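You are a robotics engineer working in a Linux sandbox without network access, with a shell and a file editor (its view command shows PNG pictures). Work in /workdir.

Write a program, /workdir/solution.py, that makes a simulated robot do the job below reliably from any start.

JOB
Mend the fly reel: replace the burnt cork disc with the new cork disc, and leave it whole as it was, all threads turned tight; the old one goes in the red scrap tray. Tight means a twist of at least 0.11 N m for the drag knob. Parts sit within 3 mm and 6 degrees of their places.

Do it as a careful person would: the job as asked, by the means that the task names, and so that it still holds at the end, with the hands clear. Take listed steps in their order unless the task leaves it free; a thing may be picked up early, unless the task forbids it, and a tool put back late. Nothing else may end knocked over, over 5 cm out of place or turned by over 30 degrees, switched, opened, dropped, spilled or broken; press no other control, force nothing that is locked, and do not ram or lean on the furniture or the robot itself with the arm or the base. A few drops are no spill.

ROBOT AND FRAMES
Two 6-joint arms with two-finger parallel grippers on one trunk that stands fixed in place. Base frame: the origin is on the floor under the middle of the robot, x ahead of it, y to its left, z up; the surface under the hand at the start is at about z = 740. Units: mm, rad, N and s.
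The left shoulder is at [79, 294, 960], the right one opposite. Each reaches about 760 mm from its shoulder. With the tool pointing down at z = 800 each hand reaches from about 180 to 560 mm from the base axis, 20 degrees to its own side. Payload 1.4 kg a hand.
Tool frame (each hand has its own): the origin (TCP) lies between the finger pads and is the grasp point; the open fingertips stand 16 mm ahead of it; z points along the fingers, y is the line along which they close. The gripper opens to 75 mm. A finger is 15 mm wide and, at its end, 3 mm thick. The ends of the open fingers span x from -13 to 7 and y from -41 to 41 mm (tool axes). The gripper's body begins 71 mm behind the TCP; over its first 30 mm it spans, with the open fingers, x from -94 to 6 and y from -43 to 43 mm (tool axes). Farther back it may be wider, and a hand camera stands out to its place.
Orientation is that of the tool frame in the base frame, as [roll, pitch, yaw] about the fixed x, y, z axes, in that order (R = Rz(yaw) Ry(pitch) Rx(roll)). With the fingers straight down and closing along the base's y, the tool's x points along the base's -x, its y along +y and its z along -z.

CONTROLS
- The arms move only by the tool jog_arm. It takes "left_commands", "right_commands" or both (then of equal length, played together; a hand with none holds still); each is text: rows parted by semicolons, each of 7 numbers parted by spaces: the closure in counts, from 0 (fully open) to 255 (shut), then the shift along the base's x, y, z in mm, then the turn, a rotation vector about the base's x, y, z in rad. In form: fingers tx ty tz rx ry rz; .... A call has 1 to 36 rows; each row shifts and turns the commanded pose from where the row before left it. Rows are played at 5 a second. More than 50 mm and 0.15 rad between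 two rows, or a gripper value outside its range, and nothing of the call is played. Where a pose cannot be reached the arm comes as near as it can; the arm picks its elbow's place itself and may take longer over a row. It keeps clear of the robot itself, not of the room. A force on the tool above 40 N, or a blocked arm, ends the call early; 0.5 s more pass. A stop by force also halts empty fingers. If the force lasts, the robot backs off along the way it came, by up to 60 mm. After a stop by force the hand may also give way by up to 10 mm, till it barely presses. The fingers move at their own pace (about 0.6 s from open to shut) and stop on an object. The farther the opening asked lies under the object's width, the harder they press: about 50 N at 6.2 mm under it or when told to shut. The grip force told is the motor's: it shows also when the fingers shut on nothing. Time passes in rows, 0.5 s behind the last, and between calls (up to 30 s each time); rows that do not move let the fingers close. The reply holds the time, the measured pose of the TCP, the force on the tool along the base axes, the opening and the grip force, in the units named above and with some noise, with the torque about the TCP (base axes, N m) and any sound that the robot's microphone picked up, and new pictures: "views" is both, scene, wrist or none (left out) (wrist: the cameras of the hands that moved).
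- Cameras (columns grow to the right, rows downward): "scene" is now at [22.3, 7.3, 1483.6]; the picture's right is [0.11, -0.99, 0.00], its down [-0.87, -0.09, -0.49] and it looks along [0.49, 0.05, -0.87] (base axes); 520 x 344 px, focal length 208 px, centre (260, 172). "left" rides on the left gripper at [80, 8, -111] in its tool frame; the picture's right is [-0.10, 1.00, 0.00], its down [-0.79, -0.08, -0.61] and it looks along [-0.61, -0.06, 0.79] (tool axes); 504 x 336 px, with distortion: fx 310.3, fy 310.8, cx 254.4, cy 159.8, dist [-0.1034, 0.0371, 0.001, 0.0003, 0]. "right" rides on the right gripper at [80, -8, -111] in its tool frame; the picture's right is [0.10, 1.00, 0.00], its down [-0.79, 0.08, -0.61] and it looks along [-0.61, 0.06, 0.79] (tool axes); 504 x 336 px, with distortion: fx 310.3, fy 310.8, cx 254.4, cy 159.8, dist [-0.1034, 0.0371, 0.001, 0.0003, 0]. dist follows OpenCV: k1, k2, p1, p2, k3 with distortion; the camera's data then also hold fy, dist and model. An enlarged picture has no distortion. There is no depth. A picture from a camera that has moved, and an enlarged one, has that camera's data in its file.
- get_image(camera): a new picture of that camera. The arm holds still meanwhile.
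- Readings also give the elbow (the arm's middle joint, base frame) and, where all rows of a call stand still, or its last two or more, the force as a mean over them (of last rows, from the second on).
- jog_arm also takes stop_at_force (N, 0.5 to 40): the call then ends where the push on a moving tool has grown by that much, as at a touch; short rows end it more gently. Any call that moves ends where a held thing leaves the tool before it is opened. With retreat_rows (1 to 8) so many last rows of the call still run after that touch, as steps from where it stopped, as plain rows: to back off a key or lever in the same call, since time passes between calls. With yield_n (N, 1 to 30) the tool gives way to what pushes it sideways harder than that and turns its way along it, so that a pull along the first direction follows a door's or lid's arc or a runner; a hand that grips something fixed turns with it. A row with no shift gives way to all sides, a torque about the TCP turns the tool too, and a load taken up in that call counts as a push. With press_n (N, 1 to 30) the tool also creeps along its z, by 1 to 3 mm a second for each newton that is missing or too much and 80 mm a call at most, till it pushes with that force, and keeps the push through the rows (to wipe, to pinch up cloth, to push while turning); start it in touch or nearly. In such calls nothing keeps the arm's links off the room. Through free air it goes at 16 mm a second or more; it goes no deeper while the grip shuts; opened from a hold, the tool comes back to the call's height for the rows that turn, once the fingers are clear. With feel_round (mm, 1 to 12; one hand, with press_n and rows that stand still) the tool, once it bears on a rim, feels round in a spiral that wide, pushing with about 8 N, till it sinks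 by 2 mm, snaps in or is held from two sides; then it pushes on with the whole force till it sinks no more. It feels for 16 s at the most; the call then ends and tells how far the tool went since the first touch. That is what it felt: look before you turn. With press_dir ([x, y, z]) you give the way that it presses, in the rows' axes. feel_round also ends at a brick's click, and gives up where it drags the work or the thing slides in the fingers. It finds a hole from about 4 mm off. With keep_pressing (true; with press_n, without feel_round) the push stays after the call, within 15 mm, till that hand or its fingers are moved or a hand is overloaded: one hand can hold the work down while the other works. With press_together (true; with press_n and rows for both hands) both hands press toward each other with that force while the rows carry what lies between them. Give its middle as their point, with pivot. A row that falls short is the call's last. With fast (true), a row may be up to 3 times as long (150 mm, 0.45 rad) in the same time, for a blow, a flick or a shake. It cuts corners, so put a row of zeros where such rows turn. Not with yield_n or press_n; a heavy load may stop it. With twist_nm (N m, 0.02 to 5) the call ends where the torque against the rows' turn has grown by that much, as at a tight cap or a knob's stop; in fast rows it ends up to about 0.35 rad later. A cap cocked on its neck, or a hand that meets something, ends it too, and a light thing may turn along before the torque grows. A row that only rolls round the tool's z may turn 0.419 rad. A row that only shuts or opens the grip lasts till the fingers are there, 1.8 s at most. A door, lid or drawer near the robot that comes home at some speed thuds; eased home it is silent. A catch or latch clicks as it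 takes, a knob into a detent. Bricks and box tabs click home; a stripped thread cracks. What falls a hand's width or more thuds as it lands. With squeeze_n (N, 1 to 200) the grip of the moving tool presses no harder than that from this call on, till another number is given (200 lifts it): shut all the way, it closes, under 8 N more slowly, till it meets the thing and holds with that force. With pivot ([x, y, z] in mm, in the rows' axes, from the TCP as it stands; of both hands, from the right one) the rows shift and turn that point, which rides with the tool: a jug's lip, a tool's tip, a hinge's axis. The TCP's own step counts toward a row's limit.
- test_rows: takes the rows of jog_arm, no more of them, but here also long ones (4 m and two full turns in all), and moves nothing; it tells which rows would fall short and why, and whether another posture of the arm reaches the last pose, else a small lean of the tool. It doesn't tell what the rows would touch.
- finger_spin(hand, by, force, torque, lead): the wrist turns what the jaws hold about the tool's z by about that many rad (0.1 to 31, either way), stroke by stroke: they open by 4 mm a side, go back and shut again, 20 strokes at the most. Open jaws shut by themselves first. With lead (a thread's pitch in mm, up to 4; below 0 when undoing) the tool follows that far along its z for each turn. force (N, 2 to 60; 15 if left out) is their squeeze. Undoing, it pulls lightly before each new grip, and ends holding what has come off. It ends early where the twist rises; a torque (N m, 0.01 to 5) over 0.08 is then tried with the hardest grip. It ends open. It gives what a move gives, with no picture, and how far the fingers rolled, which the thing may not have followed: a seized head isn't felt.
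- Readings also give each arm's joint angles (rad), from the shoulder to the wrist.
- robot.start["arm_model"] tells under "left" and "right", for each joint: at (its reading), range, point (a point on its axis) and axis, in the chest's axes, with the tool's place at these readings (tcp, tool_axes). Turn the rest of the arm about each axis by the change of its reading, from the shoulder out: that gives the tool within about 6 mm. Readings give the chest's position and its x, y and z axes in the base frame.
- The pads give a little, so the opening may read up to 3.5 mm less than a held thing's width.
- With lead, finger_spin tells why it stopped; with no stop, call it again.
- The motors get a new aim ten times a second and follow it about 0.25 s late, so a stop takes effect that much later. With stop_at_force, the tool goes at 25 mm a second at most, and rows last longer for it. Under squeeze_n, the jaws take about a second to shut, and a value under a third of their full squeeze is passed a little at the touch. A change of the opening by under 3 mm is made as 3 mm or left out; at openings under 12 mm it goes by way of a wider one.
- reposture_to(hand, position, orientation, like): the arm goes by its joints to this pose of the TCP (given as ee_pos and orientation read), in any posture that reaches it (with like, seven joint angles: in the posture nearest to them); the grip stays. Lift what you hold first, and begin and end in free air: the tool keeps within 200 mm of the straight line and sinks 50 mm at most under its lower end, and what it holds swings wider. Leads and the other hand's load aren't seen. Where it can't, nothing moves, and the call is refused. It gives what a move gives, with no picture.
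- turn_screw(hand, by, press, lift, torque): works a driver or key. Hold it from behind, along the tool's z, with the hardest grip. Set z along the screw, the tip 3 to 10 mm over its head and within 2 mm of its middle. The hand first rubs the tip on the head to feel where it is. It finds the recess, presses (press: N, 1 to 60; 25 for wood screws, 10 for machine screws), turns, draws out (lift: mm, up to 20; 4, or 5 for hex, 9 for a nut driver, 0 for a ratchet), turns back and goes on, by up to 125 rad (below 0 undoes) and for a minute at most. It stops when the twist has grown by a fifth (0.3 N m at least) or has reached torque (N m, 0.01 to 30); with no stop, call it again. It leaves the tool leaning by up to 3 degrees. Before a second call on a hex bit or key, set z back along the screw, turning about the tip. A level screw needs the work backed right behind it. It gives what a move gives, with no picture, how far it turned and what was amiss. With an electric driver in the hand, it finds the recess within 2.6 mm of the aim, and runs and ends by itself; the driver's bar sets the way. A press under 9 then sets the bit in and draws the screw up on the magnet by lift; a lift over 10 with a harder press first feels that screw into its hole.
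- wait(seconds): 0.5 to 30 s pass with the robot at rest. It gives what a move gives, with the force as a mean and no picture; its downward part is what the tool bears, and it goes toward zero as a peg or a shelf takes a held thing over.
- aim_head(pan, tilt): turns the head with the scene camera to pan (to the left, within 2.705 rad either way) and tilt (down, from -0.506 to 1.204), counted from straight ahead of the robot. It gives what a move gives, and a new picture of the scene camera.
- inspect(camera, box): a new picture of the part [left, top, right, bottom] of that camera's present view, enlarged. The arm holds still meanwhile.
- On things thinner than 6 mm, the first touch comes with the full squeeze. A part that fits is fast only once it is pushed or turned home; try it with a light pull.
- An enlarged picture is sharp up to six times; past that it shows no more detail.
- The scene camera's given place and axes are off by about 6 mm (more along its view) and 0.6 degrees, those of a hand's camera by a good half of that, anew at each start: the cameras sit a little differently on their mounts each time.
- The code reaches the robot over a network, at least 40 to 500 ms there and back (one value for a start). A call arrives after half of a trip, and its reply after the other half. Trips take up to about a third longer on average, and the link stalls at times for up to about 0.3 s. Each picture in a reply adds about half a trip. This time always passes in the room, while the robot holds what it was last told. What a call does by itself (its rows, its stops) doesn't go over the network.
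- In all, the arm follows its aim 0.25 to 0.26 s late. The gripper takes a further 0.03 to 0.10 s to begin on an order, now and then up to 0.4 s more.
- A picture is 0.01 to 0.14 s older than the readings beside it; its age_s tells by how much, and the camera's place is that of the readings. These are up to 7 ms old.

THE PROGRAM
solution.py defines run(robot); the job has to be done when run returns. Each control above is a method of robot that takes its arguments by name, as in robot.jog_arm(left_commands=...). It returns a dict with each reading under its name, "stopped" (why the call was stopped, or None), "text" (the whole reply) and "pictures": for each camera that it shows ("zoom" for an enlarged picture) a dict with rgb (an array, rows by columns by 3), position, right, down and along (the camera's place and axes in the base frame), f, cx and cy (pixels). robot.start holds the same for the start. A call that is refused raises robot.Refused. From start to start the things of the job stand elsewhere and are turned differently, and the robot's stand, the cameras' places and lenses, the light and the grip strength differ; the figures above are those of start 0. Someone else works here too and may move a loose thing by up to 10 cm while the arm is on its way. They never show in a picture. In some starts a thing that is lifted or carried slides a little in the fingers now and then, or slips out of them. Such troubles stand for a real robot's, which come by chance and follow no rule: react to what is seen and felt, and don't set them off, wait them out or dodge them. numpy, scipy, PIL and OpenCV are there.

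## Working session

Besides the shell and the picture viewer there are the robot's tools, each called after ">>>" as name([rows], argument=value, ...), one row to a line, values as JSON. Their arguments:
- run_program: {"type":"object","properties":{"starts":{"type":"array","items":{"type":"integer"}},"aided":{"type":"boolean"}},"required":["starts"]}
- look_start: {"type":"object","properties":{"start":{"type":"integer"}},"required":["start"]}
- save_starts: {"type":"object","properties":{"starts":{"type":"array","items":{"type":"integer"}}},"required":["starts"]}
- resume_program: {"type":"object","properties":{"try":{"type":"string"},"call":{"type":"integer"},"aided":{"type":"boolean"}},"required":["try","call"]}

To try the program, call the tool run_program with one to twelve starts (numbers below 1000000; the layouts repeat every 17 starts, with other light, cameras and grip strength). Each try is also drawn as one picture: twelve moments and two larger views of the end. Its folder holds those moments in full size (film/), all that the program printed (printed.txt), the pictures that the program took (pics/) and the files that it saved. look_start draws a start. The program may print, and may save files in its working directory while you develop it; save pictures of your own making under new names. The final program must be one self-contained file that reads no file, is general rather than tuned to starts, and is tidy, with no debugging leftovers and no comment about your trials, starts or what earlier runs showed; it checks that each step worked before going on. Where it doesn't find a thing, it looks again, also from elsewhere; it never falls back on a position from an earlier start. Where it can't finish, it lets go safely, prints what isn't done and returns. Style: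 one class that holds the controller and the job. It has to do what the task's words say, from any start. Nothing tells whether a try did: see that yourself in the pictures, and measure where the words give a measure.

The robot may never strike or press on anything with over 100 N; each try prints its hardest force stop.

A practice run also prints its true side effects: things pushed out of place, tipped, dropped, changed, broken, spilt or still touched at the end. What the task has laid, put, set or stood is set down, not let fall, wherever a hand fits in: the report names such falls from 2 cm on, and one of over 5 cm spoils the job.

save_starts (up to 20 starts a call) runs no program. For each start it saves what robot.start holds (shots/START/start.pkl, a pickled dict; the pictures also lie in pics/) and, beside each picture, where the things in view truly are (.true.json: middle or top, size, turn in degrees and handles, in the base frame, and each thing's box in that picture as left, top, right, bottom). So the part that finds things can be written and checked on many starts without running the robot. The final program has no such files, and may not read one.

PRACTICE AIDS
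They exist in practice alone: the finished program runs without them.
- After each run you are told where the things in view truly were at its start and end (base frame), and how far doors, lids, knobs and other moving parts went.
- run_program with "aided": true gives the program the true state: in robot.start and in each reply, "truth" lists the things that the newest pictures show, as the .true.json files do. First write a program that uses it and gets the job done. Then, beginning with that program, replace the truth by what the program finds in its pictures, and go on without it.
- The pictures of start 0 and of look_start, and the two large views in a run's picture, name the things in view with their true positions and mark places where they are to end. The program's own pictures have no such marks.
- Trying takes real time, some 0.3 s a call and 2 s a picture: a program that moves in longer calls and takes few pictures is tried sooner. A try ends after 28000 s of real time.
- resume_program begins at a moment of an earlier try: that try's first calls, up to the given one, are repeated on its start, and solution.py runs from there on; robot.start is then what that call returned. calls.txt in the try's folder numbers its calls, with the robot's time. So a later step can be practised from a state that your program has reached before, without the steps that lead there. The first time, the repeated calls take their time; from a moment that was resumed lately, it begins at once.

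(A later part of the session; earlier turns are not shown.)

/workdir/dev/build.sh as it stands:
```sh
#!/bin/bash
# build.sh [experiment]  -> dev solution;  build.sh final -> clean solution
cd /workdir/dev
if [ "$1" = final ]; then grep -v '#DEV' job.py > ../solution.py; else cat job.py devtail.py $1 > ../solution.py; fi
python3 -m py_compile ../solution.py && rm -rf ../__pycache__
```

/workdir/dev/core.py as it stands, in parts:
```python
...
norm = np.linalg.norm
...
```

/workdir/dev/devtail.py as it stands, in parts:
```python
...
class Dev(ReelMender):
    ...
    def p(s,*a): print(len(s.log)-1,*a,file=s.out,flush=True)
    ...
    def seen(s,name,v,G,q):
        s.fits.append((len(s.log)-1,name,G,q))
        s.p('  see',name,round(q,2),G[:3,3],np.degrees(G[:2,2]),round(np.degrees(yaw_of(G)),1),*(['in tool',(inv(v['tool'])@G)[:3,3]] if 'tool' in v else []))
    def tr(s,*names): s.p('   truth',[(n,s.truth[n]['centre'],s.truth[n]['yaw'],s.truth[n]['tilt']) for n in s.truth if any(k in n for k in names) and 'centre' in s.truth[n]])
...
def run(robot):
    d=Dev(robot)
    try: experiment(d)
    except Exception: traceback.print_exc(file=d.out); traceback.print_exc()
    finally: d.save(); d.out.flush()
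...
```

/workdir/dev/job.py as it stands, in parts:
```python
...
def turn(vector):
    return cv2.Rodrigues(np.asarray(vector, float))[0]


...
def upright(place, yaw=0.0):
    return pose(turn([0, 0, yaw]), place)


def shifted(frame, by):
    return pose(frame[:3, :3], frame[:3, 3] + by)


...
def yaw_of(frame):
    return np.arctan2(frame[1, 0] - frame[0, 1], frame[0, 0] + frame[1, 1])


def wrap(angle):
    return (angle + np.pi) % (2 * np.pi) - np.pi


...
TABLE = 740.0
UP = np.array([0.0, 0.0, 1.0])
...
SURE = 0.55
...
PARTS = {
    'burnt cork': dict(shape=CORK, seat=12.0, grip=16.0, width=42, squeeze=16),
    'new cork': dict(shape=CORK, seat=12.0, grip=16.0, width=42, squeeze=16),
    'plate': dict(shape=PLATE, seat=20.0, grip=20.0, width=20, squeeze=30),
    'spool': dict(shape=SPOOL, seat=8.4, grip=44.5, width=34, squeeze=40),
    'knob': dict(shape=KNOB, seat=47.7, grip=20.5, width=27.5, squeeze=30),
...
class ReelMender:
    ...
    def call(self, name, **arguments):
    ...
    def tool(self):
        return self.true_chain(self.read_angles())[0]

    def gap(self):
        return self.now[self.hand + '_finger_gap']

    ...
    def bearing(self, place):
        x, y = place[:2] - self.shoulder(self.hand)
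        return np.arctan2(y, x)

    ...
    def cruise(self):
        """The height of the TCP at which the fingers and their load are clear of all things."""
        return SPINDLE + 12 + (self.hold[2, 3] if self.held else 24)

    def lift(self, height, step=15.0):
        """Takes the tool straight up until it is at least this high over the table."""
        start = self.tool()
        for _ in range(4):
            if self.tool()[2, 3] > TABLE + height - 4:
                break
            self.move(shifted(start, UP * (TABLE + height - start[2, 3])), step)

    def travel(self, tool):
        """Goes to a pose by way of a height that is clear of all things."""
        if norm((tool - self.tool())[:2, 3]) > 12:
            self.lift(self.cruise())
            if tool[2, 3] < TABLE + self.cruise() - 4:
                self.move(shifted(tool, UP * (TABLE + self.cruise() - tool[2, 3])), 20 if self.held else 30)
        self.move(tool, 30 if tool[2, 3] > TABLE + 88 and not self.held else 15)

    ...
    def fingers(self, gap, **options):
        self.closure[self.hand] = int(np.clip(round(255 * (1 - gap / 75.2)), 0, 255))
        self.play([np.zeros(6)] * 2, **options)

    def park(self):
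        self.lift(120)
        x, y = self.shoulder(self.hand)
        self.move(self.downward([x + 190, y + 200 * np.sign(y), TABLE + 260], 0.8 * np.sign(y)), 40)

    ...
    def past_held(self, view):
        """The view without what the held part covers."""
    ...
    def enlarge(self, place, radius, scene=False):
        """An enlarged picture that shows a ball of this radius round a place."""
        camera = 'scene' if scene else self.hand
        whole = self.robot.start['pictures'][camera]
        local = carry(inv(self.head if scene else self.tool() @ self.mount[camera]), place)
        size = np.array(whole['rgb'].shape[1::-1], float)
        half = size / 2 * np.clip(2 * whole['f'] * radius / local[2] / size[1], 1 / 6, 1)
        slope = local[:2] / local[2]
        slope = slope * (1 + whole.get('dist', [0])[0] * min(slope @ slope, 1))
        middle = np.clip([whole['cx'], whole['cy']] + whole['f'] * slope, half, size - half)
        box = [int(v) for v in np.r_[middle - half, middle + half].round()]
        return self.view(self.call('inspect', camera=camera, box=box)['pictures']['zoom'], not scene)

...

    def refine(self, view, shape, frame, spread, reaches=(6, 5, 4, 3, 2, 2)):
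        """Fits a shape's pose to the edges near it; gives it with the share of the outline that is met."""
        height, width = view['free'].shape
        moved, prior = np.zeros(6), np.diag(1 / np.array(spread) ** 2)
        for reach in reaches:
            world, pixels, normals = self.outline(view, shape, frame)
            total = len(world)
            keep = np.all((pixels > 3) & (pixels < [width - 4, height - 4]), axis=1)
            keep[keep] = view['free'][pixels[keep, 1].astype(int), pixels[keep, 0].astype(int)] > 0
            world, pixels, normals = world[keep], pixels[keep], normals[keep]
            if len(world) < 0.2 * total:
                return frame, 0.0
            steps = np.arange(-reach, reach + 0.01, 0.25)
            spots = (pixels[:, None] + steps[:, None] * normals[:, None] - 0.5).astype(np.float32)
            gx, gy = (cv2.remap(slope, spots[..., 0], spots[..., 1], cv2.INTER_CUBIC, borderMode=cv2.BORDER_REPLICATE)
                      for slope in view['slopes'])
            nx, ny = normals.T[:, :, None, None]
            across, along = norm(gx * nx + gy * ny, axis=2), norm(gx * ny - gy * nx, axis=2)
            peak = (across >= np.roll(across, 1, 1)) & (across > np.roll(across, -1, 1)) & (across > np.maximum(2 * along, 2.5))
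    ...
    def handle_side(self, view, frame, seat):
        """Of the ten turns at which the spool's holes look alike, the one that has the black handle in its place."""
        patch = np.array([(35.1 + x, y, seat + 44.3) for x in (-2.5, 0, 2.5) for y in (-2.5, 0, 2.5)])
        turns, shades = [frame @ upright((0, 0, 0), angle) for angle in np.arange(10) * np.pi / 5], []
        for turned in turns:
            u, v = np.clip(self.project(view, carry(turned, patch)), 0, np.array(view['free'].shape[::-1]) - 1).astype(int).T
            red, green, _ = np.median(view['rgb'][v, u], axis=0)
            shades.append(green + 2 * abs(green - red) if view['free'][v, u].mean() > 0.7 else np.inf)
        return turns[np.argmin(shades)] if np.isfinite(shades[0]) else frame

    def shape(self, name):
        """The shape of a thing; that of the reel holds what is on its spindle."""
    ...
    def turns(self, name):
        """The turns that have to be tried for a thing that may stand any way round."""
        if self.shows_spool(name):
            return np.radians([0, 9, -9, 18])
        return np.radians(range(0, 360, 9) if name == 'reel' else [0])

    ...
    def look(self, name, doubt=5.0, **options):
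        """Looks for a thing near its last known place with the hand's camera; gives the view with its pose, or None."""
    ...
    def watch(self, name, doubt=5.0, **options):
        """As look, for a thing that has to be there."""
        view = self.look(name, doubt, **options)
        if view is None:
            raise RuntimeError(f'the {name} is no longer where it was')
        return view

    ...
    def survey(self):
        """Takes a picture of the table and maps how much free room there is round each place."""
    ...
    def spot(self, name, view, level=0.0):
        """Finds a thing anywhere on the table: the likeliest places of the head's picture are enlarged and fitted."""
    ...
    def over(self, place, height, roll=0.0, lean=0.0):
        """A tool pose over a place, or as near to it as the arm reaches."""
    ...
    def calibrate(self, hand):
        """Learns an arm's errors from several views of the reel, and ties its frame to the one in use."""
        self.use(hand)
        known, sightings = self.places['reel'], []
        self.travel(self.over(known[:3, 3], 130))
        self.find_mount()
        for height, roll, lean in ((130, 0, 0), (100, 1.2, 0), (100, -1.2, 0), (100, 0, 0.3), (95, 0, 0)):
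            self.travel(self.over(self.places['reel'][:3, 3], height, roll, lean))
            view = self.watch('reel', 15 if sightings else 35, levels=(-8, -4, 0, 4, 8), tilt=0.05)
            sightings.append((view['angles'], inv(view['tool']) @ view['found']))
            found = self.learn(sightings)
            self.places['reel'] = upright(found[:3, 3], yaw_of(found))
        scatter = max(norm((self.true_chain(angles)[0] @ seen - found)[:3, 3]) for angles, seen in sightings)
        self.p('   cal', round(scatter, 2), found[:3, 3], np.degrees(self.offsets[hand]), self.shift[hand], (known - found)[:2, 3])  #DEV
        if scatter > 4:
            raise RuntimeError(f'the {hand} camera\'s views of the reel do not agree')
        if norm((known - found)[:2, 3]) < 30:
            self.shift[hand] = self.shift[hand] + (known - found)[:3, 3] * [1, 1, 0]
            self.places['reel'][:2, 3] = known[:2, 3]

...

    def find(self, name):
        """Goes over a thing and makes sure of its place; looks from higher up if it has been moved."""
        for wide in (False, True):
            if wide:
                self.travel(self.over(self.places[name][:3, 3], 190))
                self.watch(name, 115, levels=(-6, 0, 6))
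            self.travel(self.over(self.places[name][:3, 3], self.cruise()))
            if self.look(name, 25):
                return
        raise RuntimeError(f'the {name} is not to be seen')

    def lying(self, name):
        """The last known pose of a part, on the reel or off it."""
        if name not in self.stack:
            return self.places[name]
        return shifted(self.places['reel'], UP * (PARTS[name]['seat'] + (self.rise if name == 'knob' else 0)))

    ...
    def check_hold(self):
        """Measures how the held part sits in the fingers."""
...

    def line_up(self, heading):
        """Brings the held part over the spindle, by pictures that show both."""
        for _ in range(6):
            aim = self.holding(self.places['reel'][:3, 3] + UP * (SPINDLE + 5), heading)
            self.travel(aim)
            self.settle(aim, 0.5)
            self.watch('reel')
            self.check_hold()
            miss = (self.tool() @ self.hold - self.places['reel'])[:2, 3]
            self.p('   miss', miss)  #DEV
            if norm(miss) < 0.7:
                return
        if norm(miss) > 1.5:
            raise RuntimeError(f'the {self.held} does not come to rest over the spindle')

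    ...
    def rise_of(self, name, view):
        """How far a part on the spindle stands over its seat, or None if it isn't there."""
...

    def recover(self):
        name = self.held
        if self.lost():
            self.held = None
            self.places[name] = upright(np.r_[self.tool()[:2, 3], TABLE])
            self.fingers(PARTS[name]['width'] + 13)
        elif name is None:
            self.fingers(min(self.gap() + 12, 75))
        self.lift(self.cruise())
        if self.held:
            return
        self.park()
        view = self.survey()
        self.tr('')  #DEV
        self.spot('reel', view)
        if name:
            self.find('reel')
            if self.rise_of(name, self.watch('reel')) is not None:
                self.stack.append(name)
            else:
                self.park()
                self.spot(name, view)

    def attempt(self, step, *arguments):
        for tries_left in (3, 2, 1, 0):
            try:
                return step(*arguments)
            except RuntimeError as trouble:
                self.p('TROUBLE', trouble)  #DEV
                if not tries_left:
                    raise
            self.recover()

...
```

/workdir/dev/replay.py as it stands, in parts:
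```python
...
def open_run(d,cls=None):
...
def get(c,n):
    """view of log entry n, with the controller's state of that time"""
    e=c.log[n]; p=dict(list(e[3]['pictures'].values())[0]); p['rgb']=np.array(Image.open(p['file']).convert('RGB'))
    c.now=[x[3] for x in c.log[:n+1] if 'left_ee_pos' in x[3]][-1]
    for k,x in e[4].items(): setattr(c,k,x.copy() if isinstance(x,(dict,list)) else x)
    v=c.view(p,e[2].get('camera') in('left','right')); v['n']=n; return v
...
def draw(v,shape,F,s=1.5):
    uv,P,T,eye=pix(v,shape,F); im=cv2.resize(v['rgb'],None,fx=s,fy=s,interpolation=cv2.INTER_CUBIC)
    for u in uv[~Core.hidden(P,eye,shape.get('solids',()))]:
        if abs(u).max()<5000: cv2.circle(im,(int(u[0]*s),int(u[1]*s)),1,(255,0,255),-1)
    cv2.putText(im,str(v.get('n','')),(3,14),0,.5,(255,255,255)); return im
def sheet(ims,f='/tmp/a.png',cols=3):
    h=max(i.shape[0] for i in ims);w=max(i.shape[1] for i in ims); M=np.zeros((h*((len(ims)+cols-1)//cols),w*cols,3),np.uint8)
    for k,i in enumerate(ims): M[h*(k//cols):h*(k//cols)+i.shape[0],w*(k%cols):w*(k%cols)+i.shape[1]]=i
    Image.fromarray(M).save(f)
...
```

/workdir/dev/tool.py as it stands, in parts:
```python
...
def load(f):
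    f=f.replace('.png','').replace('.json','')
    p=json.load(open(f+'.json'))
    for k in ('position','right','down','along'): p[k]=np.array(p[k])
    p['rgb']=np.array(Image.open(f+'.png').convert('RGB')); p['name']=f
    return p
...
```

>>> run_program(starts=[0,1,2,3,4,5], aided=true)

```text
start 0: the program ran to its end; ended at 638 s after 484 calls; force stops 0; side effects: reel spool is still touched; picture: runs/014_start0/film.png
truly, at the start (base frame, mm): reel frame middle [383.0, 2.0, 769.0], turned -111.0 degrees; new cork disc middle [434.0, 373.0, 760.0], turned -114.0 degrees; reel spool middle [378.0, 4.0, 771.0], turned -111.0 degrees; drag knob middle [378.0, 4.0, 797.0], turned -111.0 degrees; red scrap tray top [499.0, -157.0, 744.0], turned 96.0 degrees; reel service board middle [474.0, 309.0, 750.0], turned -114.0 degrees; scrap tray middle [499.0, -157.0, 751.0], turned -84.0 degrees; leaflet middle [713.0, 116.0, 873.0], turned -90.0 degrees
truly, at the end (base frame, mm): reel frame middle [377.0, 6.0, 769.0], turned -110.0 degrees; new cork disc middle [371.0, 9.0, 756.0], turned -168.0 degrees; ratchet plate middle [371.0, 9.0, 766.0], turned -113.0 degrees; reel spool middle [350.0, 27.0, 903.0], turned -76.0 degrees; drag knob middle [312.0, 115.0, 749.0], turned 66.0 degrees; burnt cork disc middle [499.0, -157.0, 748.0], turned -166.0 degrees; red scrap tray top [499.0, -157.0, 744.0], turned 96.0 degrees; scrap tray middle [499.0, -157.0, 751.0], turned -84.0 degrees; reel service board middle [473.0, 309.0, 750.0], turned -114.0 degrees; leaflet middle [713.0, 116.0, 873.0], turned -90.0 degrees
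Traceback (most recent call last):
  File "solution.py", line 1012, in run
    try: experiment(d)
         ~~~~~~~~~~^^^
  File "solution.py", line 1015, in experiment
    def experiment(d): d.mend()
                       ~~~~~~^^
  File "solution.py", line 975, in mend
    self.attempt(self.fit_on, name)
    ~~~~~~~~~~~~^^^^^^^^^^^^^^^^^^^
  File "solution.py", line 959, in attempt
    return step(*arguments)
  File "solution.py", line 922, in fit_on
    self.put_on()
    ~~~~~~~~~~~^^
  File "solution.py", line 811, in put_on
    self.find('reel')
    ~~~~~~~~~^^^^^^^^
  File "solution.py", line 699, in find
    self.watch(name, 115, levels=(-6, 0, 6))
    ~~~~~~~~~~^^^^^^^^^^^^^^^^^^^^^^^^^^^^^^
  File "solution.py", line 550, in watch
    raise RuntimeError(f'the {name} is no longer where it was')
RuntimeError: the reel is no longer where it was

start 1: the program ran to its end; ended at 27 s after 26 calls; force stops 0; side effects: none; picture: runs/014_start1/film.png
truly, at the start (base frame, mm): reel frame middle [327.0, 176.0, 769.0], turned -128.0 degrees; new cork disc middle [363.0, 416.0, 760.0], turned -84.0 degrees; reel spool middle [323.0, 180.0, 771.0], turned -128.0 degrees; drag knob middle [323.0, 180.0, 797.0], turned -128.0 degrees; red scrap tray top [418.0, -146.0, 744.0], turned 107.0 degrees; reel service board middle [429.0, 381.0, 750.0], turned -84.0 degrees; scrap tray middle [418.0, -146.0, 751.0], turned -73.0 degrees; leaflet middle [667.0, 137.0, 873.0], turned -88.0 degrees
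truly, at the end (base frame, mm): reel frame middle [327.0, 176.0, 769.0], turned -128.0 degrees; new cork disc middle [363.0, 416.0, 760.0], turned -84.0 degrees; reel spool middle [323.0, 180.0, 771.0], turned -128.0 degrees; drag knob middle [323.0, 180.0, 797.0], turned -128.0 degrees; scrap tray middle [418.0, -146.0, 751.0], turned -73.0 degrees; reel service board middle [429.0, 381.0, 750.0], turned -84.0 degrees; leaflet middle [667.0, 137.0, 873.0], turned -88.0 degrees
Traceback (most recent call last):
  File "solution.py", line 1012, in run
    try: experiment(d)
         ~~~~~~~~~~^^^
  File "solution.py", line 1015, in experiment
    def experiment(d): d.mend()
                       ~~~~~~^^
  File "solution.py", line 969, in mend
    self.attempt(self.calibrate, hand)
    ~~~~~~~~~~~~^^^^^^^^^^^^^^^^^^^^^^
  File "solution.py", line 964, in attempt
    self.recover()
    ~~~~~~~~~~~~^^
  File "solution.py", line 944, in recover
    self.park()
    ~~~~~~~~~^^
  File "solution.py", line 301, in park
    self.lift(120)
    ~~~~~~~~~^^^^^
  File "solution.py", line 264, in lift
    self.move(shifted(start, UP * (TABLE + height - start[2, 3])), step)
    ~~~~~~~~~^^^^^^^^^^^^^^^^^^^^^^^^^^^^^^^^^^^^^^^^^^^^^^^^^^^^^^^^^^^
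  File "solution.py", line 234, in move
    raise RuntimeError(f'the {self.hand} hand does not reach {tool[:3, 3].round()}')
RuntimeError: the right hand does not reach [288. 115. 860.]

start 2: the program ran to its end; ended at 749 s after 484 calls; force stops 0; side effects: reel spool is still touched; picture: runs/014_start2/film.png
truly, at the start (base frame, mm): reel frame middle [319.0, 22.0, 769.0], turned -101.0 degrees; new cork disc middle [274.0, 244.0, 760.0], turned -59.0 degrees; reel spool middle [314.0, 23.0, 771.0], turned -101.0 degrees; drag knob middle [314.0, 23.0, 797.0], turned -101.0 degrees; red scrap tray top [405.0, -223.0, 744.0], turned 77.0 degrees; scrap tray middle [405.0, -223.0, 751.0], turned -103.0 degrees; reel service board middle [349.0, 240.0, 750.0], turned -59.0 degrees; leaflet middle [593.0, 2.0, 873.0], turned -89.0 degrees
truly, at the end (base frame, mm): reel frame middle [315.0, 26.0, 769.0], turned -101.0 degrees; new cork disc middle [309.0, 27.0, 756.0], turned -93.0 degrees; ratchet plate middle [310.0, 27.0, 766.0], turned -95.0 degrees; reel spool middle [305.0, 25.0, 900.0], turned -92.0 degrees; drag knob middle [243.0, 111.0, 749.0], turned 73.0 degrees; red scrap tray top [405.0, -223.0, 744.0], turned 77.0 degrees; reel service board middle [349.0, 239.0, 750.0], turned -59.0 degrees; leaflet middle [593.0, 2.0, 873.0], turned -89.0 degrees; scrap tray middle [405.0, -223.0, 751.0], turned -103.0 degrees
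Traceback (most recent call last):
  File "solution.py", line 1012, in run
    try: experiment(d)
         ~~~~~~~~~~^^^
  File "solution.py", line 1015, in experiment
    def experiment(d): d.mend()
                       ~~~~~~^^
  File "solution.py", line 975, in mend
    self.attempt(self.fit_on, name)
    ~~~~~~~~~~~~^^^^^^^^^^^^^^^^^^^
  File "solution.py", line 959, in attempt
    return step(*arguments)
  File "solution.py", line 922, in fit_on
    self.put_on()
    ~~~~~~~~~~~^^
  File "solution.py", line 811, in put_on
    self.find('reel')
    ~~~~~~~~~^^^^^^^^
  File "solution.py", line 699, in find
    self.watch(name, 115, levels=(-6, 0, 6))
    ~~~~~~~~~~^^^^^^^^^^^^^^^^^^^^^^^^^^^^^^
  File "solution.py", line 550, in watch
    raise RuntimeError(f'the {name} is no longer where it was')
RuntimeError: the reel is no longer where it was

start 3: the program ran to its end; ended at 433 s after 298 calls; force stops 0; side effects: none; picture: runs/014_start3/film.png
truly, at the start (base frame, mm): reel frame middle [331.0, -1.0, 769.0], turned -62.0 degrees; new cork disc middle [348.0, 362.0, 760.0], turned -104.0 degrees; reel spool middle [325.0, -4.0, 771.0], turned -62.0 degrees; drag knob middle [325.0, -4.0, 797.0], turned -62.0 degrees; red scrap tray top [464.0, -193.0, 744.0], turned 116.0 degrees; scrap tray middle [464.0, -193.0, 751.0], turned -64.0 degrees; reel service board middle [398.0, 306.0, 750.0], turned -104.0 degrees; leaflet middle [670.0, 26.0, 873.0], turned -95.0 degrees
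truly, at the end (base frame, mm): reel frame middle [333.0, -2.0, 769.0], turned -60.0 degrees; new cork disc middle [348.0, 362.0, 760.0], turned -104.0 degrees; reel spool middle [327.0, -5.0, 771.0], turned -58.0 degrees; drag knob middle [264.0, -110.0, 749.0], turned 112.0 degrees; red scrap tray top [464.0, -193.0, 744.0], turned 116.0 degrees; scrap tray middle [464.0, -193.0, 751.0], turned -64.0 degrees; leaflet middle [670.0, 26.0, 873.0], turned -95.0 degrees; reel service board middle [398.0, 306.0, 750.0], turned -104.0 degrees
Traceback (most recent call last):
  File "solution.py", line 1012, in run
    try: experiment(d)
         ~~~~~~~~~~^^^
  File "solution.py", line 1015, in experiment
    def experiment(d): d.mend()
                       ~~~~~~^^
  File "solution.py", line 972, in mend
    self.attempt(self.take_off, name)
    ~~~~~~~~~~~~^^^^^^^^^^^^^^^^^^^^^
  File "solution.py", line 964, in attempt
    self.recover()
    ~~~~~~~~~~~~^^
  File "solution.py", line 949, in recover
    self.find('reel')
    ~~~~~~~~~^^^^^^^^
  File "solution.py", line 699, in find
    self.watch(name, 115, levels=(-6, 0, 6))
    ~~~~~~~~~~^^^^^^^^^^^^^^^^^^^^^^^^^^^^^^
  File "solution.py", line 550, in watch
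    raise RuntimeError(f'the {name} is no longer where it was')
RuntimeError: the reel is no longer where it was

start 4: the program ran to its end; ended at 797 s after 485 calls; force stops 0; side effects: reel spool is still touched; picture: runs/014_start4/film.png
truly, at the start (base frame, mm): reel frame middle [349.0, 56.0, 769.0], turned -122.0 degrees; new cork disc middle [354.0, 342.0, 760.0], turned -102.0 degrees; reel spool middle [344.0, 60.0, 771.0], turned -122.0 degrees; drag knob middle [344.0, 60.0, 797.0], turned -122.0 degrees; red scrap tray top [416.0, -191.0, 744.0], turned 117.0 degrees; reel service board middle [406.0, 288.0, 750.0], turned -102.0 degrees; scrap tray middle [416.0, -191.0, 751.0], turned -63.0 degrees; leaflet middle [662.0, 95.0, 873.0], turned -96.0 degrees
truly, at the end (base frame, mm): reel frame middle [344.0, 61.0, 769.0], turned -117.0 degrees; new cork disc middle [339.0, 64.0, 756.0], turned -152.0 degrees; ratchet plate middle [339.0, 64.0, 766.0], turned -117.0 degrees; reel spool middle [340.0, 63.0, 904.0], turned -79.0 degrees; drag knob middle [261.0, 158.0, 749.0], turned 49.0 degrees; burnt cork disc middle [414.0, -193.0, 748.0], turned -153.0 degrees; red scrap tray top [416.0, -192.0, 744.0], turned 117.0 degrees; reel service board middle [406.0, 288.0, 750.0], turned -102.0 degrees; scrap tray middle [416.0, -192.0, 751.0], turned -63.0 degrees; leaflet middle [662.0, 95.0, 873.0], turned -96.0 degrees
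Traceback (most recent call last):
  File "solution.py", line 1012, in run
    try: experiment(d)
         ~~~~~~~~~~^^^
  File "solution.py", line 1015, in experiment
    def experiment(d): d.mend()
                       ~~~~~~^^
  File "solution.py", line 975, in mend
    self.attempt(self.fit_on, name)
    ~~~~~~~~~~~~^^^^^^^^^^^^^^^^^^^
  File "solution.py", line 959, in attempt
    return step(*arguments)
  File "solution.py", line 922, in fit_on
    self.put_on()
    ~~~~~~~~~~~^^
  File "solution.py", line 811, in put_on
    self.find('reel')
    ~~~~~~~~~^^^^^^^^
  File "solution.py", line 699, in find
    self.watch(name, 115, levels=(-6, 0, 6))
    ~~~~~~~~~~^^^^^^^^^^^^^^^^^^^^^^^^^^^^^^
  File "solution.py", line 550, in watch
    raise RuntimeError(f'the {name} is no longer where it was')
RuntimeError: the reel is no longer where it was

start 5: the program ran to its end; ended at 855 s after 518 calls; force stops 0; side effects: reel spool is still touched; picture: runs/014_start5/film.png
truly, at the start (base frame, mm): reel frame middle [450.0, -130.0, 769.0], turned -60.0 degrees; new cork disc middle [386.0, 196.0, 760.0], turned -93.0 degrees; reel spool middle [445.0, -133.0, 771.0], turned -60.0 degrees; drag knob middle [445.0, -133.0, 797.0], turned -60.0 degrees; red scrap tray top [446.0, -297.0, 744.0], turned 87.0 degrees; scrap tray middle [446.0, -297.0, 751.0], turned -93.0 degrees; reel service board middle [445.0, 151.0, 750.0], turned -93.0 degrees
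truly, at the end (base frame, mm): reel frame middle [442.0, -135.0, 769.0], turned -59.0 degrees; new cork disc middle [437.0, -139.0, 756.0], turned -119.0 degrees; reel spool middle [439.0, -139.0, 824.0], turned 147.0 degrees; drag knob middle [327.0, -191.0, 749.0], turned 119.0 degrees; burnt cork disc middle [446.0, -299.0, 748.0], turned -82.0 degrees; red scrap tray top [446.0, -298.0, 744.0], turned 87.0 degrees; scrap tray middle [446.0, -298.0, 751.0], turned -93.0 degrees; reel service board middle [445.0, 152.0, 750.0], turned -93.0 degrees; leaflet middle [706.0, 48.0, 873.0], turned -94.0 degrees
Traceback (most recent call last):
  File "solution.py", line 1012, in run
    try: experiment(d)
         ~~~~~~~~~~^^^
  File "solution.py", line 1015, in experiment
    def experiment(d): d.mend()
                       ~~~~~~^^
  File "solution.py", line 975, in mend
    self.attempt(self.fit_on, name)
    ~~~~~~~~~~~~^^^^^^^^^^^^^^^^^^^
  File "solution.py", line 959, in attempt
    return step(*arguments)
  File "solution.py", line 922, in fit_on
    self.put_on()
    ~~~~~~~~~~~^^
  File "solution.py", line 814, in put_on
    self.line_up(heading)
    ~~~~~~~~~~~~^^^^^^^^^
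  File "solution.py", line 798, in line_up
    self.watch('reel')
    ~~~~~~~~~~^^^^^^^^
  File "solution.py", line 550, in watch
    raise RuntimeError(f'the {name} is no longer where it was')
RuntimeError: the reel is no longer where it was
```

```bash
cd /workdir && sed -i 's/except Exception: traceback.print_exc(file=d.out); traceback.print_exc()/except Exception as e: traceback.print_exc(file=d.out); print(repr(e)[:90])/' dev/devtail.py && for i in 0 1 2 3 4 5; do echo "== $i"; grep -E "TROUBLE|STOP|cal |PICK|PUT|mount" runs/014_start$i/out.txt | cut -c1-150 | awk '{printf "%s | ", $0} END{print ""}'; done; grep -A14 "PUT ON spool" runs/014_start0/out.txt | head -20 | cut -c1-170
```

```text
== 0
15 mount 0.9864864864864865 [ 6.86 -0.71 -1.8 ] | 25    cal 2.03 [379.48   2.42 740.03] [-0.01 -0.29  0.57 -1.42 -0.42  0.75] [-1.49 -3.64 -0.23] [ 0.91 12.27] | 29 mount 1.0 [-0.82  1.97 -0.58] | 39    cal 2.05 [382.45  11.9  740.37] [-0.01 -0.23  0.4  -3.64 -0.17  2.4 ] [-7.92  9.74  0.8 ] [-2.07  2.78] | 207 PICK knob left | 245 PICK spool left | 273 PICK plate left | 312 PICK burnt cork right | 347 PICK new cork left | 373 PUT ON new cork | 397 PICK plate left | 418 PUT ON plate | 444 PICK spool left | 468 PUT ON spool | 472 TROUBLE the reel is no longer where it was | 472 PUT ON spool | 476 TROUBLE the reel is no longer where it was | 476 PUT ON spool | 480 TROUBLE the reel is no longer where it was | 480 PUT ON spool | 484 TROUBLE the reel is no longer where it was | 
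== 1
15 mount 0.9868421052631579 [ 0.09 -3.04 -0.34] | 25    cal 5.47 [324.27 184.98 738.48] [-0.    0.17  0.53 -0.49 -0.03  0.74] [ 0.65 -0.   -1.7 ] [ 1.92 -8.72] | 25 TROUBLE the right camera's views of the reel do not agree | 
== 2
15 mount 0.9605263157894737 [-3.13  0.54  0.81] | 25    cal 1.46 [307.2   27.22 740.06] [ 0.02 -0.33  1.28  0.78  1.89 -0.56] [0.78 9.5  0.37] [ 4.07 -1.59] | 30 mount 0.9736842105263158 [-0.09 -0.66 -2.32] | 40    cal 1.42 [315.27  20.37 740.11] [-0.01 -0.12  1.01 -0.23 -0.82  2.95] [ 5.53 -0.03  2.47] [-3.99  5.26] | 192 PICK knob left | 231 PICK spool left | 260 PICK plate left | 292 PICK burnt cork right | 330 PICK new cork left | 349 PUT ON new cork | 394 PICK plate left | 420 PUT ON plate | 452 PICK spool right | 468 PUT ON spool | 472 TROUBLE the reel is no longer where it was | 472 PUT ON spool | 476 TROUBLE the reel is no longer where it was | 476 PUT ON spool | 480 TROUBLE the reel is no longer where it was | 480 PUT ON spool | 484 TROUBLE the reel is no longer where it was | 
== 3
16 mount 0.9864864864864865 [ 4.12  0.43 -2.61] | 26    cal 1.4 [327.4    2.05 739.68] [ 0.02 -0.47  1.04 -2.97  2.69  1.07] [-9.26  1.54  1.41] [-6.76 -9.82] | 31 mount 1.0 [ 3.5  -1.28 -1.38] | 41    cal 4.94 [325.33 -10.8  740.2 ] [-0.01 -0.49  0.63 -3.47 -1.2  -0.59] [-5.28 -9.83  0.88] [-4.7   3.03] | 41 TROUBLE the right camera's views of the reel do not agree | 53 mount 1.0 [ 3.57 -1.25 -1.33] | 63    cal 1.56 [328.18 -12.54 740.09] [ 0.01 -0.3   0.81 -3.96  0.22 -4.06] [-10.22  -6.46   2.56] [-2.32  4.56] | 214 PICK knob right | 238 TROUBLE the knob is no longer where it was | 248 PICK spool right | 285   STOP jog_arm stopped in row 6 (right hand): the held thing left the tool; the commanded pose is now the measured one | 285 TROUBLE stopped in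 row 6 (right hand): the held thing left the tool; the commanded pose is now the measured one | 
== 4
15 mount 0.9736842105263158 [ 0.14 -1.32  3.53] | 25    cal 2.01 [335.46  75.02 740.03] [-0.01  0.48  1.13  3.42 -1.36 -0.6 ] [12.8  11.8  -0.62] [ 3.39 -9.28] | 29 mount 1.0 [-0.55  1.57 -1.02] | 39    cal 1.48 [334.21  46.13 739.9 ] [ 0.01 -0.14  1.62  4.42 -0.27 -4.18] [ 16.86 -16.9   -0.42] [ 4.64 19.61] | 193 PICK knob left | 218 PICK spool left | 264 PICK plate left | 290 PICK burnt cork right | 333 PICK new cork left | 356 PUT ON new cork | 379 PICK plate left | 404 PUT ON plate | 425 PICK spool left | 459 PUT ON spool | 463 TROUBLE the reel is no longer where it was | 463 PUT ON spool | 467 TROUBLE the reel is no longer where it was | 467 PUT ON spool | 480 TROUBLE the reel is no longer where it was | 481 PUT ON spool | 485 TROUBLE the reel is no longer where it was | 
== 5
16 mount 1.0 [-0.8   1.83  2.16] | 26    cal 2.37 [ 443.6  -132.5   739.38] [ 0.02 -0.09  1.02 -0.55  1.44 -1.44] [-2.6  -3.94  0.67] [7.16 1.88] | 30 mount 1.0 [ 3.65 -0.55  4.64] | 40    cal 1.9 [ 442.28 -131.22  740.63] [ 0.02 -0.2   0.92  0.23  1.66 -2.03] [1.8  6.81 2.63] [8.48 0.59] | 205 PICK knob right | 229 PICK spool right | 259 PICK plate right | 283 PICK burnt cork right | 314 PICK new cork left | 347 PICK new cork right | 368 PUT ON new cork | 392 PICK plate right | 419 PUT ON plate | 461 PICK spool right | 482 PUT ON spool | 491 TROUBLE the reel is no longer where it was | 492 PUT ON spool | 501 TROUBLE the reel is no longer where it was | 503 PUT ON spool | 509 TROUBLE the reel is no longer where it was | 510 PUT ON spool | 518 TROUBLE the reel is no longer where it was | 
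468 PUT ON spool
470   see reel 0.0 [373.75  17.78 738.75] [ 0. -0.] -111.0 in tool [  1.15  -2.57 120.07]
472   see reel 0.26 [ 478.1  -100.05  740.17] [ 0. -0.] -110.1 in tool [-189.86  -21.9   183.03]
472 TROUBLE the reel is no longer where it was
472 PUT ON spool
474   see reel 0.0 [373.75  19.34 738.75] [ 0. -0.] -111.0 in tool [ -1.56   1.87 120.04]
476   see reel 0.26 [474.51 -94.89 746.24] [-0.  0.] -110.4 in tool [-180.6   -18.31  178.03]
476 TROUBLE the reel is no longer where it was
476 PUT ON spool
478   see reel 0.0 [375.22  20.81 738.75] [ 0. -0.] -111.0 in tool [ -1.08   2.24 120.76]
480   see reel 0.23 [475.78 -95.24 746.03] [0.   0.01] -111.1 in tool [-181.93  -18.38  178.68]
480 TROUBLE the reel is no longer where it was
480 PUT ON spool
482   see reel 0.0 [373.75  19.34 738.75] [ 0. -0.] -111.0 in tool [ -1.9    0.12 121.01]
484   see reel 0.23 [474.45 -95.6  746.58] [0. 0.] -110.1 in tool [-180.71  -18.86  177.33]
484 TROUBLE the reel is no longer where it was
Traceback (most recent call last):
  File "solution.py", line 1012, in run
    try: experiment(d)
         ~~~~~~~~~~^^^
```

```bash
cd /workdir && cat > dev/v.py <<'EOF'
"""v.py run:idx,idx ... -> /tmp/a.png with masks and the fitted shape"""
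from replay import *
ims=[]; sc=float(os.environ.get('S',.9))
for a in sys.argv[1:]:
    r,ns=a.split(':'); c=open_run(r.replace('_','_start'))
    for n in map(int,ns.split(',')):
        v=get(c,n); fs=[f for f in c.fits if f[0]==n]
        if 'tool' in v and not (fs and fs[0][1].startswith('held')): v=c.past_held(v)
        if not os.environ.get('RAW'): v['rgb']=np.where(v['free'][...,None]>0,v['rgb'],v['rgb']*.75+[0,0,50]).astype(np.uint8)
        im=None
        if fs and not os.environ.get('RAW'):
            nm=fs[0][1].replace('held ','').replace('scene ','')
            if nm!='tray': im=draw(v,{**c.shape(nm),'n':24},fs[0][2],sc)
        if im is None: im=cv2.resize(v['rgb'],None,fx=sc,fy=sc,interpolation=cv2.INTER_AREA)
        cv2.putText(im,f'{r}:{n} '+(f'{fs[0][1]} {fs[0][3]:.2f}' if fs else ''),(40,14),0,.5,(255,255,255)); ims.append(im)
sheet(ims,cols=int(os.environ.get('C',3)))
EOF
sed -n '/^482 PUT ON spool/,/^491 TROUBLE/p' runs/014_start5/out.txt | cut -c1-150; echo; sed -n '/^214 PICK knob/,$p' runs/014_start3/out.txt | grep -v "^ \|^Trace" | cut -c1-170 | grep -v "see scene" | head -50; sed -n '/^27 /,/^41 TROUBLE/p' runs/014_start3/out.txt | cut -c1-150;  sed -n '/^15 mount/,/^25 TROUBLE/p' runs/014_start1/out.txt | cut -c1-150
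```

```text
482 PUT ON spool
484   see reel 0.62 [ 442.5  -138.18  741.93] [ 0.03 -0.  ] 151.1 in tool [  2.88   0.93 114.5 ]
491   see reel 0.0 [ 440.5  -135.18  739.93] [0. 0.] 151.1 in tool [  3.49  -0.36 108.79]
491 TROUBLE the reel is no longer where it was

214 PICK knob right
217   see reel 0.88 [328.71  -8.68 739.69] [ 0.01 -0.  ] -59.2 in tool [-2.49 -1.88 93.92]
221   see reel 0.85 [327.87  -9.1  740.11] [0.02 0.17] -59.1 in tool [-0.4  -0.41 94.95]
224   see reel 0.86 [328.73  -9.59 739.9 ] [0.01 0.07] -59.3 in tool [-0.47 -0.16 74.6 ]
225 gripped t 357.4 [328.22  -9.85 812.94] [ 0.06  0.04 47.2 ] F [-1.0, -1.1, 0.3] T [0.03, 0.0, 0.03] gap 27.1 27.6
229   see held knob 0.84 [329.69  -9.49 810.45] [-0.26  0.14] -59.1 in tool [-0.79 -0.1  18.79]
229    truth [('reel frame', [333.0, -2.0, 769.0], -60.0, 0), ('drag knob', [329.0, -5.0, 819.0], 111.0, 0)]
229    free place knob [ 262.5 -115.   740. ] 64.48959969538323
229 LAY knob [ 262.5 -115.   740. ]
232   see held knob 0.76 [ 262.87 -116.15  767.91] [-0.25 -0.48] -58.7 in tool [-0.92 -0.1  18.89]
234 pressed t 367.6 [ 262.97 -115.04  758.63] [ 0.07  0.22 47.48] F [-0.2, -0.4, 1.5] T [0.01, -0.02, 0.0] gap 27.1 27.0
238   see knob 0.55 [ 262.95 -116.13  740.94] [0.   0.02] -58.4 in tool [-2.98 -0.28 42.39]
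238 TROUBLE the knob is no longer where it was
244    truth [('reel frame', [333.0, -2.0, 769.0], -60.0, 0), ('new cork disc', [348.0, 362.0, 760.0], -104.0, 0), ('reel spool', [328.0, -5.0, 771.0], -60.0, 0), ('drag 
248 PICK spool right
251   see reel 0.92 [327.64  -9.22 739.76] [-0.    0.08] -59.0 in tool [-2.6   2.64 94.83]
255   see reel 0.89 [328.45  -8.6  740.18] [-0.17  0.17] -59.1 in tool [-1.42 -0.48 72.21]
262   see reel 0.87 [328.49  -8.35 740.56] [-0.15  0.13] -59.2 in tool [-1.86 -0.3  72.15]
268   see reel 0.9 [329.03  -9.38 740.49] [-0.15  0.23] -59.3 in tool [ 0.33 -0.44 72.56]
275   see reel 0.84 [327.92  -9.09 740.39] [-0.08  0.14] -59.2 in tool [-1.45  1.26 52.71]
282   see reel 0.85 [328.13  -8.76 740.56] [-0.1   0.11] -59.1 in tool [-0.66  0.7  53.57]
283 gripped t 412.2 [327.41  -9.39 793.76] [ 0.07  0.3  86.62] F [0.0, -0.2, -0.5] T [0.05, 0.0, 0.01] gap 33.2 35.7
285   STOP jog_arm stopped in row 6 (right hand): the held thing left the tool; the commanded pose is now the measured one
285 TROUBLE stopped in row 6 (right hand): the held thing left the tool; the commanded pose is now the measured one
290    truth [('reel frame', [333.0, -2.0, 769.0], -60.0, 0), ('new cork disc', [348.0, 362.0, 760.0], -104.0, 0), ('reel spool', [327.0, -5.0, 771.0], -58.0, 0), ('drag 
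296   see reel 0.37 [333.84   0.47 748.3 ] [-0.02 -0.01] -100.2 in tool [-11.46   3.71  88.8 ]
298   see reel 0.48 [334.15  -0.47 736.89] [-0.02 -0.01] -95.8 in tool [-13.85   3.2  187.95]
RuntimeError: the reel is no longer where it was
15 mount 0.9868421052631579 [ 0.09 -3.04 -0.34]
17   see reel 0.86 [325.39 184.53 743.55] [-0.01 -0.35] -126.0 in tool [-98.89   2.76 121.62]
19   see reel 0.86 [323.43 183.2  744.1 ] [0.32 0.77] -125.9 in tool [-56.39 -39.75  99.75]
21   see reel 0.84 [324.58 187.57 742.11] [-0.68 -0.62] -123.6 in tool [-57.68  41.09  94.24]
23   see reel 0.85 [328.45 184.44 739.53] [-1.6   0.49] -122.4 in tool [15.81 -4.08 98.23]
25   see reel 0.83 [323.96 185.06 738.1 ] [0.23 0.04] -126.4 in tool [-78.75   1.89  95.77]
25    cal 5.47 [324.27 184.98 738.48] [-0.    0.17  0.53 -0.49 -0.03  0.74] [ 0.65 -0.   -1.7 ] [ 1.92 -8.72]
25 TROUBLE the right camera's views of the reel do not agree
```

```bash
cd /workdir/dev && python3 v.py 014_0:470,472 014_5:484,491 014_3:238,232 && grep -E "see reel" ../runs/014_start3/out.txt | head -15 | tail -10 | cut -c1-150; grep -A12 "PUT ON spool" ../runs/011_start0/out.txt | cut -c1-150
```

```text
33   see reel 0.91 [321.21 -17.92 739.99] [2.81 1.83] -64.6 in tool [  7.54  -6.68 130.11]
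35   see reel 0.87 [329.26 -17.55 741.41] [-0.7   1.25] -64.4 in tool [ 2.55  1.13 95.35]
37   see reel 0.86 [326.92 -12.45 739.98] [ 0.18 -0.79] -58.8 in tool [-0.26 -2.04 99.84]
39   see reel 0.85 [329.08 -11.59 740.3 ] [-0.27 -0.3 ] -132.2 in tool [27.27  1.7  95.5 ]
41   see reel 0.88 [324.9  -10.58 740.27] [ 1.57 -0.77] -63.0 in tool [ 1.3  -2.21 98.18]
55   see reel 0.92 [325.31 -10.44 740.11] [ 1.25 -0.6 ] -64.1 in tool [  1.14  -1.03 130.47]
57   see reel 0.88 [328.97 -14.31 741.14] [-0.55  0.07] -64.6 in tool [-0.53  1.49 97.81]
59   see reel 0.89 [329.71 -10.85 739.77] [ 0.34 -0.82] -62.7 in tool [ -0.55   2.04 100.17]
61   see reel 0.9 [328.45 -10.88 739.96] [-0.06 -0.75] -61.5 in tool [27.88  2.05 96.26]
63   see reel 0.88 [328.05 -12.64 740.14] [0.32 0.25] -60.7 in tool [ 1.53  0.13 98.72]
479 PUT ON spool
480    TEXT ['stops so far: 2, the hardest at 43 N']
481    TEXT ['stops so far: 2, the hardest at 43 N']
482   see reel 0.0 [374.36  -9.61 740.47] [ 0. -0.] -111.7 in tool [ -9.41 -12.92 126.65]
483    TEXT ['stops so far: 2, the hardest at 43 N']
484    TEXT ['stops so far: 2, the hardest at 43 N']
485    TEXT ['stops so far: 2, the hardest at 43 N']
486    TEXT ['stops so far: 2, the hardest at 43 N']
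487    TEXT ['stops so far: 2, the hardest at 43 N']
488   see held spool 0.84 [374.47  -8.88 803.7 ] [ 0.04 -0.26] -111.7 in tool [ 1.07  0.13 53.45]
489   see reel 0.0 [379.36  -6.61 738.47] [ 0. -0.] -111.7 in tool [  1.87   5.52 118.78]
489    miss [-4.91 -2.58]
490    TEXT ['stops so far: 2, the hardest at 43 N']
```

View /tmp/a.png

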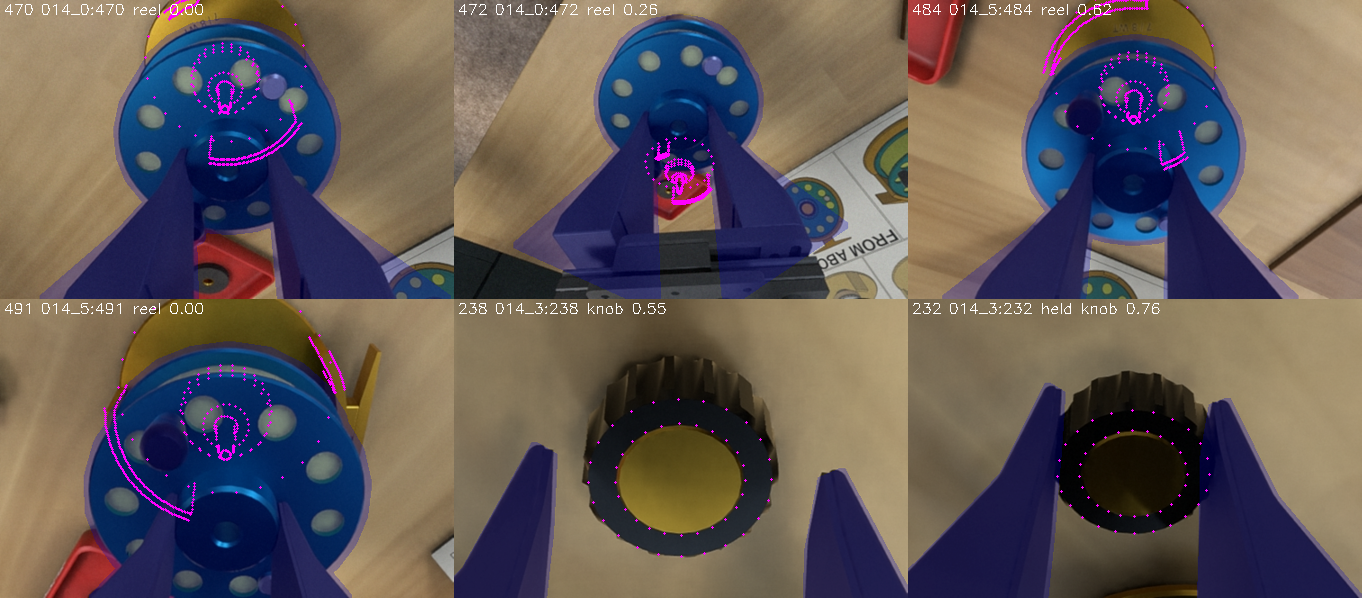

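```bash
cd /workdir && cat > dev/ed.py <<'EOF'
s=open('/workdir/dev/job.py').read()
def rep(a,b):
    global s
    assert s.count(a)==1,(s.count(a),a)
    s=s.replace(a,b)
def section(start,end,new):
    global s
    assert s.count(start)==1,(s.count(start),start)
    i=s.index(start); j=s.index(end,i+1); s=s[:i]+new+s[j:]
def save(): open('/workdir/dev/job.py','w').write(s)
EOF
cd dev && python3 - <<'EOF'
from ed import *
rep("2 * whole['f'] * radius / local[2]","2 * whole['f'] * max(radius, 42) / local[2]")
rep("        self.lift(120)\n","        self.lift(self.cruise())\n")
rep("        return turns[np.argmin(shades)] if np.isfinite(shades[0]) else frame\n","        return turns[np.argmin(shades)] if 1.5 * min(shades) + 10 < shades[0] < np.inf else frame\n")
rep("if scatter > 4:","if scatter > 7:")
rep('''    def refine(self, view, shape, frame, spread, reaches=(6, 5, 4, 3, 2, 2)):''','''    def refine(self, view, shape, frame, spread, reaches=(6, 5, 4, 3, 2, 2), visible=0.2):''')
rep("if len(world) < 0.2 * total:","if len(world) < visible * total:")
section("    def find(self, name):","    def lying(",'''    def beside(self, place, height, back=0.0, aside=0.0):
        """A tool pose from which the camera sees a place past the fingers and their load."""
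        return self.over(place + turn(UP * self.bearing(place)) @ [-back, aside, 0], height)

    def sighted(self, name):
        """Goes to where a thing was last seen and tells if it is there."""
        place = self.places[name][:3, 3]
        side = np.sign(wrap(self.bearing(self.tool()[:3, 3]) - self.bearing(place)))
        self.travel(self.beside(place, self.cruise(), *((20, 85 * side) if self.held == 'spool' else ())))
        return self.look(name, 25) is not None

    def find(self, name):
        """Makes sure of a thing's place; if it has been moved, looks round with the hand's camera, then the head's."""
        known = self.places[name]
        if self.sighted(name):
            return
        for back, aside in ((60, 70), (60, -70), (140, 0), (-20, 0)):
            self.travel(self.beside(known[:3, 3], 150, back, aside))
            if self.look(name, 120, levels=(-4, 0, 6)) and self.sighted(name):
                return
            self.places[name] = known
        self.park()
        if not (self.spot(name, self.survey(), known[2, 3] - TABLE) and self.sighted(name)):
            raise RuntimeError(f'the {name} is not to be seen')

''')
rep('''            self.watch('reel')
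            self.check_hold()
''','''            if self.held == 'spool':
                self.check_rim()
            else:
                self.watch('reel')
            self.check_hold()
''')
rep('''    def line_up(self, heading):''','''    def check_rim(self):
        """Checks the reel's place by the little of its frame that shows past the held spool."""
        reel = self.places['reel']
        view = self.past_held(self.enlarge(reel[:3, 3], 70))
        found, quality = self.refine(view, self.shape('reel'), reel, (1, 1, 0.05, 1e-4, 1e-4, 0.01), visible=0.04)
        self.seen('reel', view, found, quality)  #DEV
        if quality < SURE:
            raise RuntimeError('the reel is no longer where it was')
        self.places['reel'] = upright(found[:3, 3], yaw_of(found))

    def line_up(self, heading):''')
section("    def recover(self):","    def attempt(",'''    def back_on_spindle(self, name):
        """Tells if a part that has slipped out of the fingers has come to lie on the spindle."""
        self.stack.append(name)
        if not self.sighted('reel') or self.rise_of(name, self.watch('reel')) is None:
            self.stack.remove(name)
        return name in self.stack

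    def recover(self):
        """Gets the hand clear after a trouble, and notes where a part that it has lost may be."""
        lost = self.held if self.lost() else None
        if lost:
            self.held, self.places[lost] = None, upright(np.r_[self.tool()[:2, 3], TABLE])
        if not self.held:
            self.fingers(PARTS[lost]['width'] + 13 if lost else min(self.gap() + 12, 75))
        self.lift(self.cruise())
        self.p('  lost', lost, self.places.get(lost, np.eye(4))[:3, 3], self.places['reel'][:3, 3])  #DEV
        if lost: self.call('get_image', camera=self.hand); self.tr(lost)  #DEV
        if lost and not (norm((self.places[lost] - self.places['reel'])[:2, 3]) < 20 and self.back_on_spindle(lost)):
            self.find(lost)

''')
save()
EOF
cat > /tmp/t.py <<'EOF'
import sys; sys.path.insert(0,'/workdir/dev')
from replay import *
for r,n in (('014_start0',470),('014_start2',470),('014_start4',461),('014_start5',484)):
    c=open_run(r); v=c.past_held(get(c,n)); R=c.places['reel']
    for d in ([0,0,0],[1.5,0,0],[0,1.5,0],[-1.5,-1.5,0],[20,0,0]):
        F,q=c.refine(v,c.shape('reel'),shifted(R,np.array(d)),(1,1,.05,1e-4,1e-4,.01),visible=.04); print((F-R)[:2,3],round(q,2),end=' | ')
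    print()
EOF
python3 /tmp/t.py; cd ..; dev/build.sh
```

```text
[ 0.23 -1.01] 0.55 | [ 0.27 -1.03] 0.61 | [ 0.17 -0.88] 0.55 | [-0.95 -0.87] 0.7 | [20.15  0.13] 0.15 | 
[ 1.21 -0.11] 0.81 | [ 1.25 -0.07] 0.81 | [1.22 0.01] 0.81 | [-2.17 -1.96] 0.56 | [20.5   1.14] 0.23 | 
[1.61 1.  ] 0.69 | [1.64 1.02] 0.69 | [1.63 1.04] 0.69 | [-0.46  0.87] 0.51 | [20.21  0.14] 0.17 | 
[-0.02 -0.99] 0.83 | [-0.01 -0.98] 0.81 | [-0.04 -0.99] 0.79 | [-0.07 -1.03] 0.83 | [20.08  0.32] 0.17 | 
```

```bash
cd /workdir/dev && python3 - <<'EOF'
from ed import *
section("    def check_rim(self):","    def line_up(",'''    def check_rim(self):
        """Checks the reel's place by the little of its frame that shows past the held spool."""
        view = self.past_held(self.enlarge(self.places['reel'][:3, 3], 70))
        found, quality = self.refine(view, self.shape('reel'), self.places['reel'], (1, 1, 1, 1e-4, 1e-4, 0.02), (10, 8, 6, 4, 3, 2), 0.04)
        self.seen('reel', view, found, quality)  #DEV
        if quality < SURE - 0.15:
            raise RuntimeError('the reel is no longer where it was')

''')
save()
EOF
cd ..; dev/build.sh; cat > dev/sum.sh <<'EOF'
#!/bin/bash
# sum.sh NNN [pattern]
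P=${2:-"TROUBLE|lost|DONE|Error"}
for d in /workdir/runs/$1_start*; do echo "== ${d##*start}: $(grep -E "$P" $d/out.txt | sed 's/stopped in row [0-9]* //; s/; the commanded pose is now the measured one//; s/  */ /g' | cut -c1-110 | awk '{printf "%s | ", $0}')"; done
EOF
chmod +x dev/sum.sh
```

```text
(no output)
```

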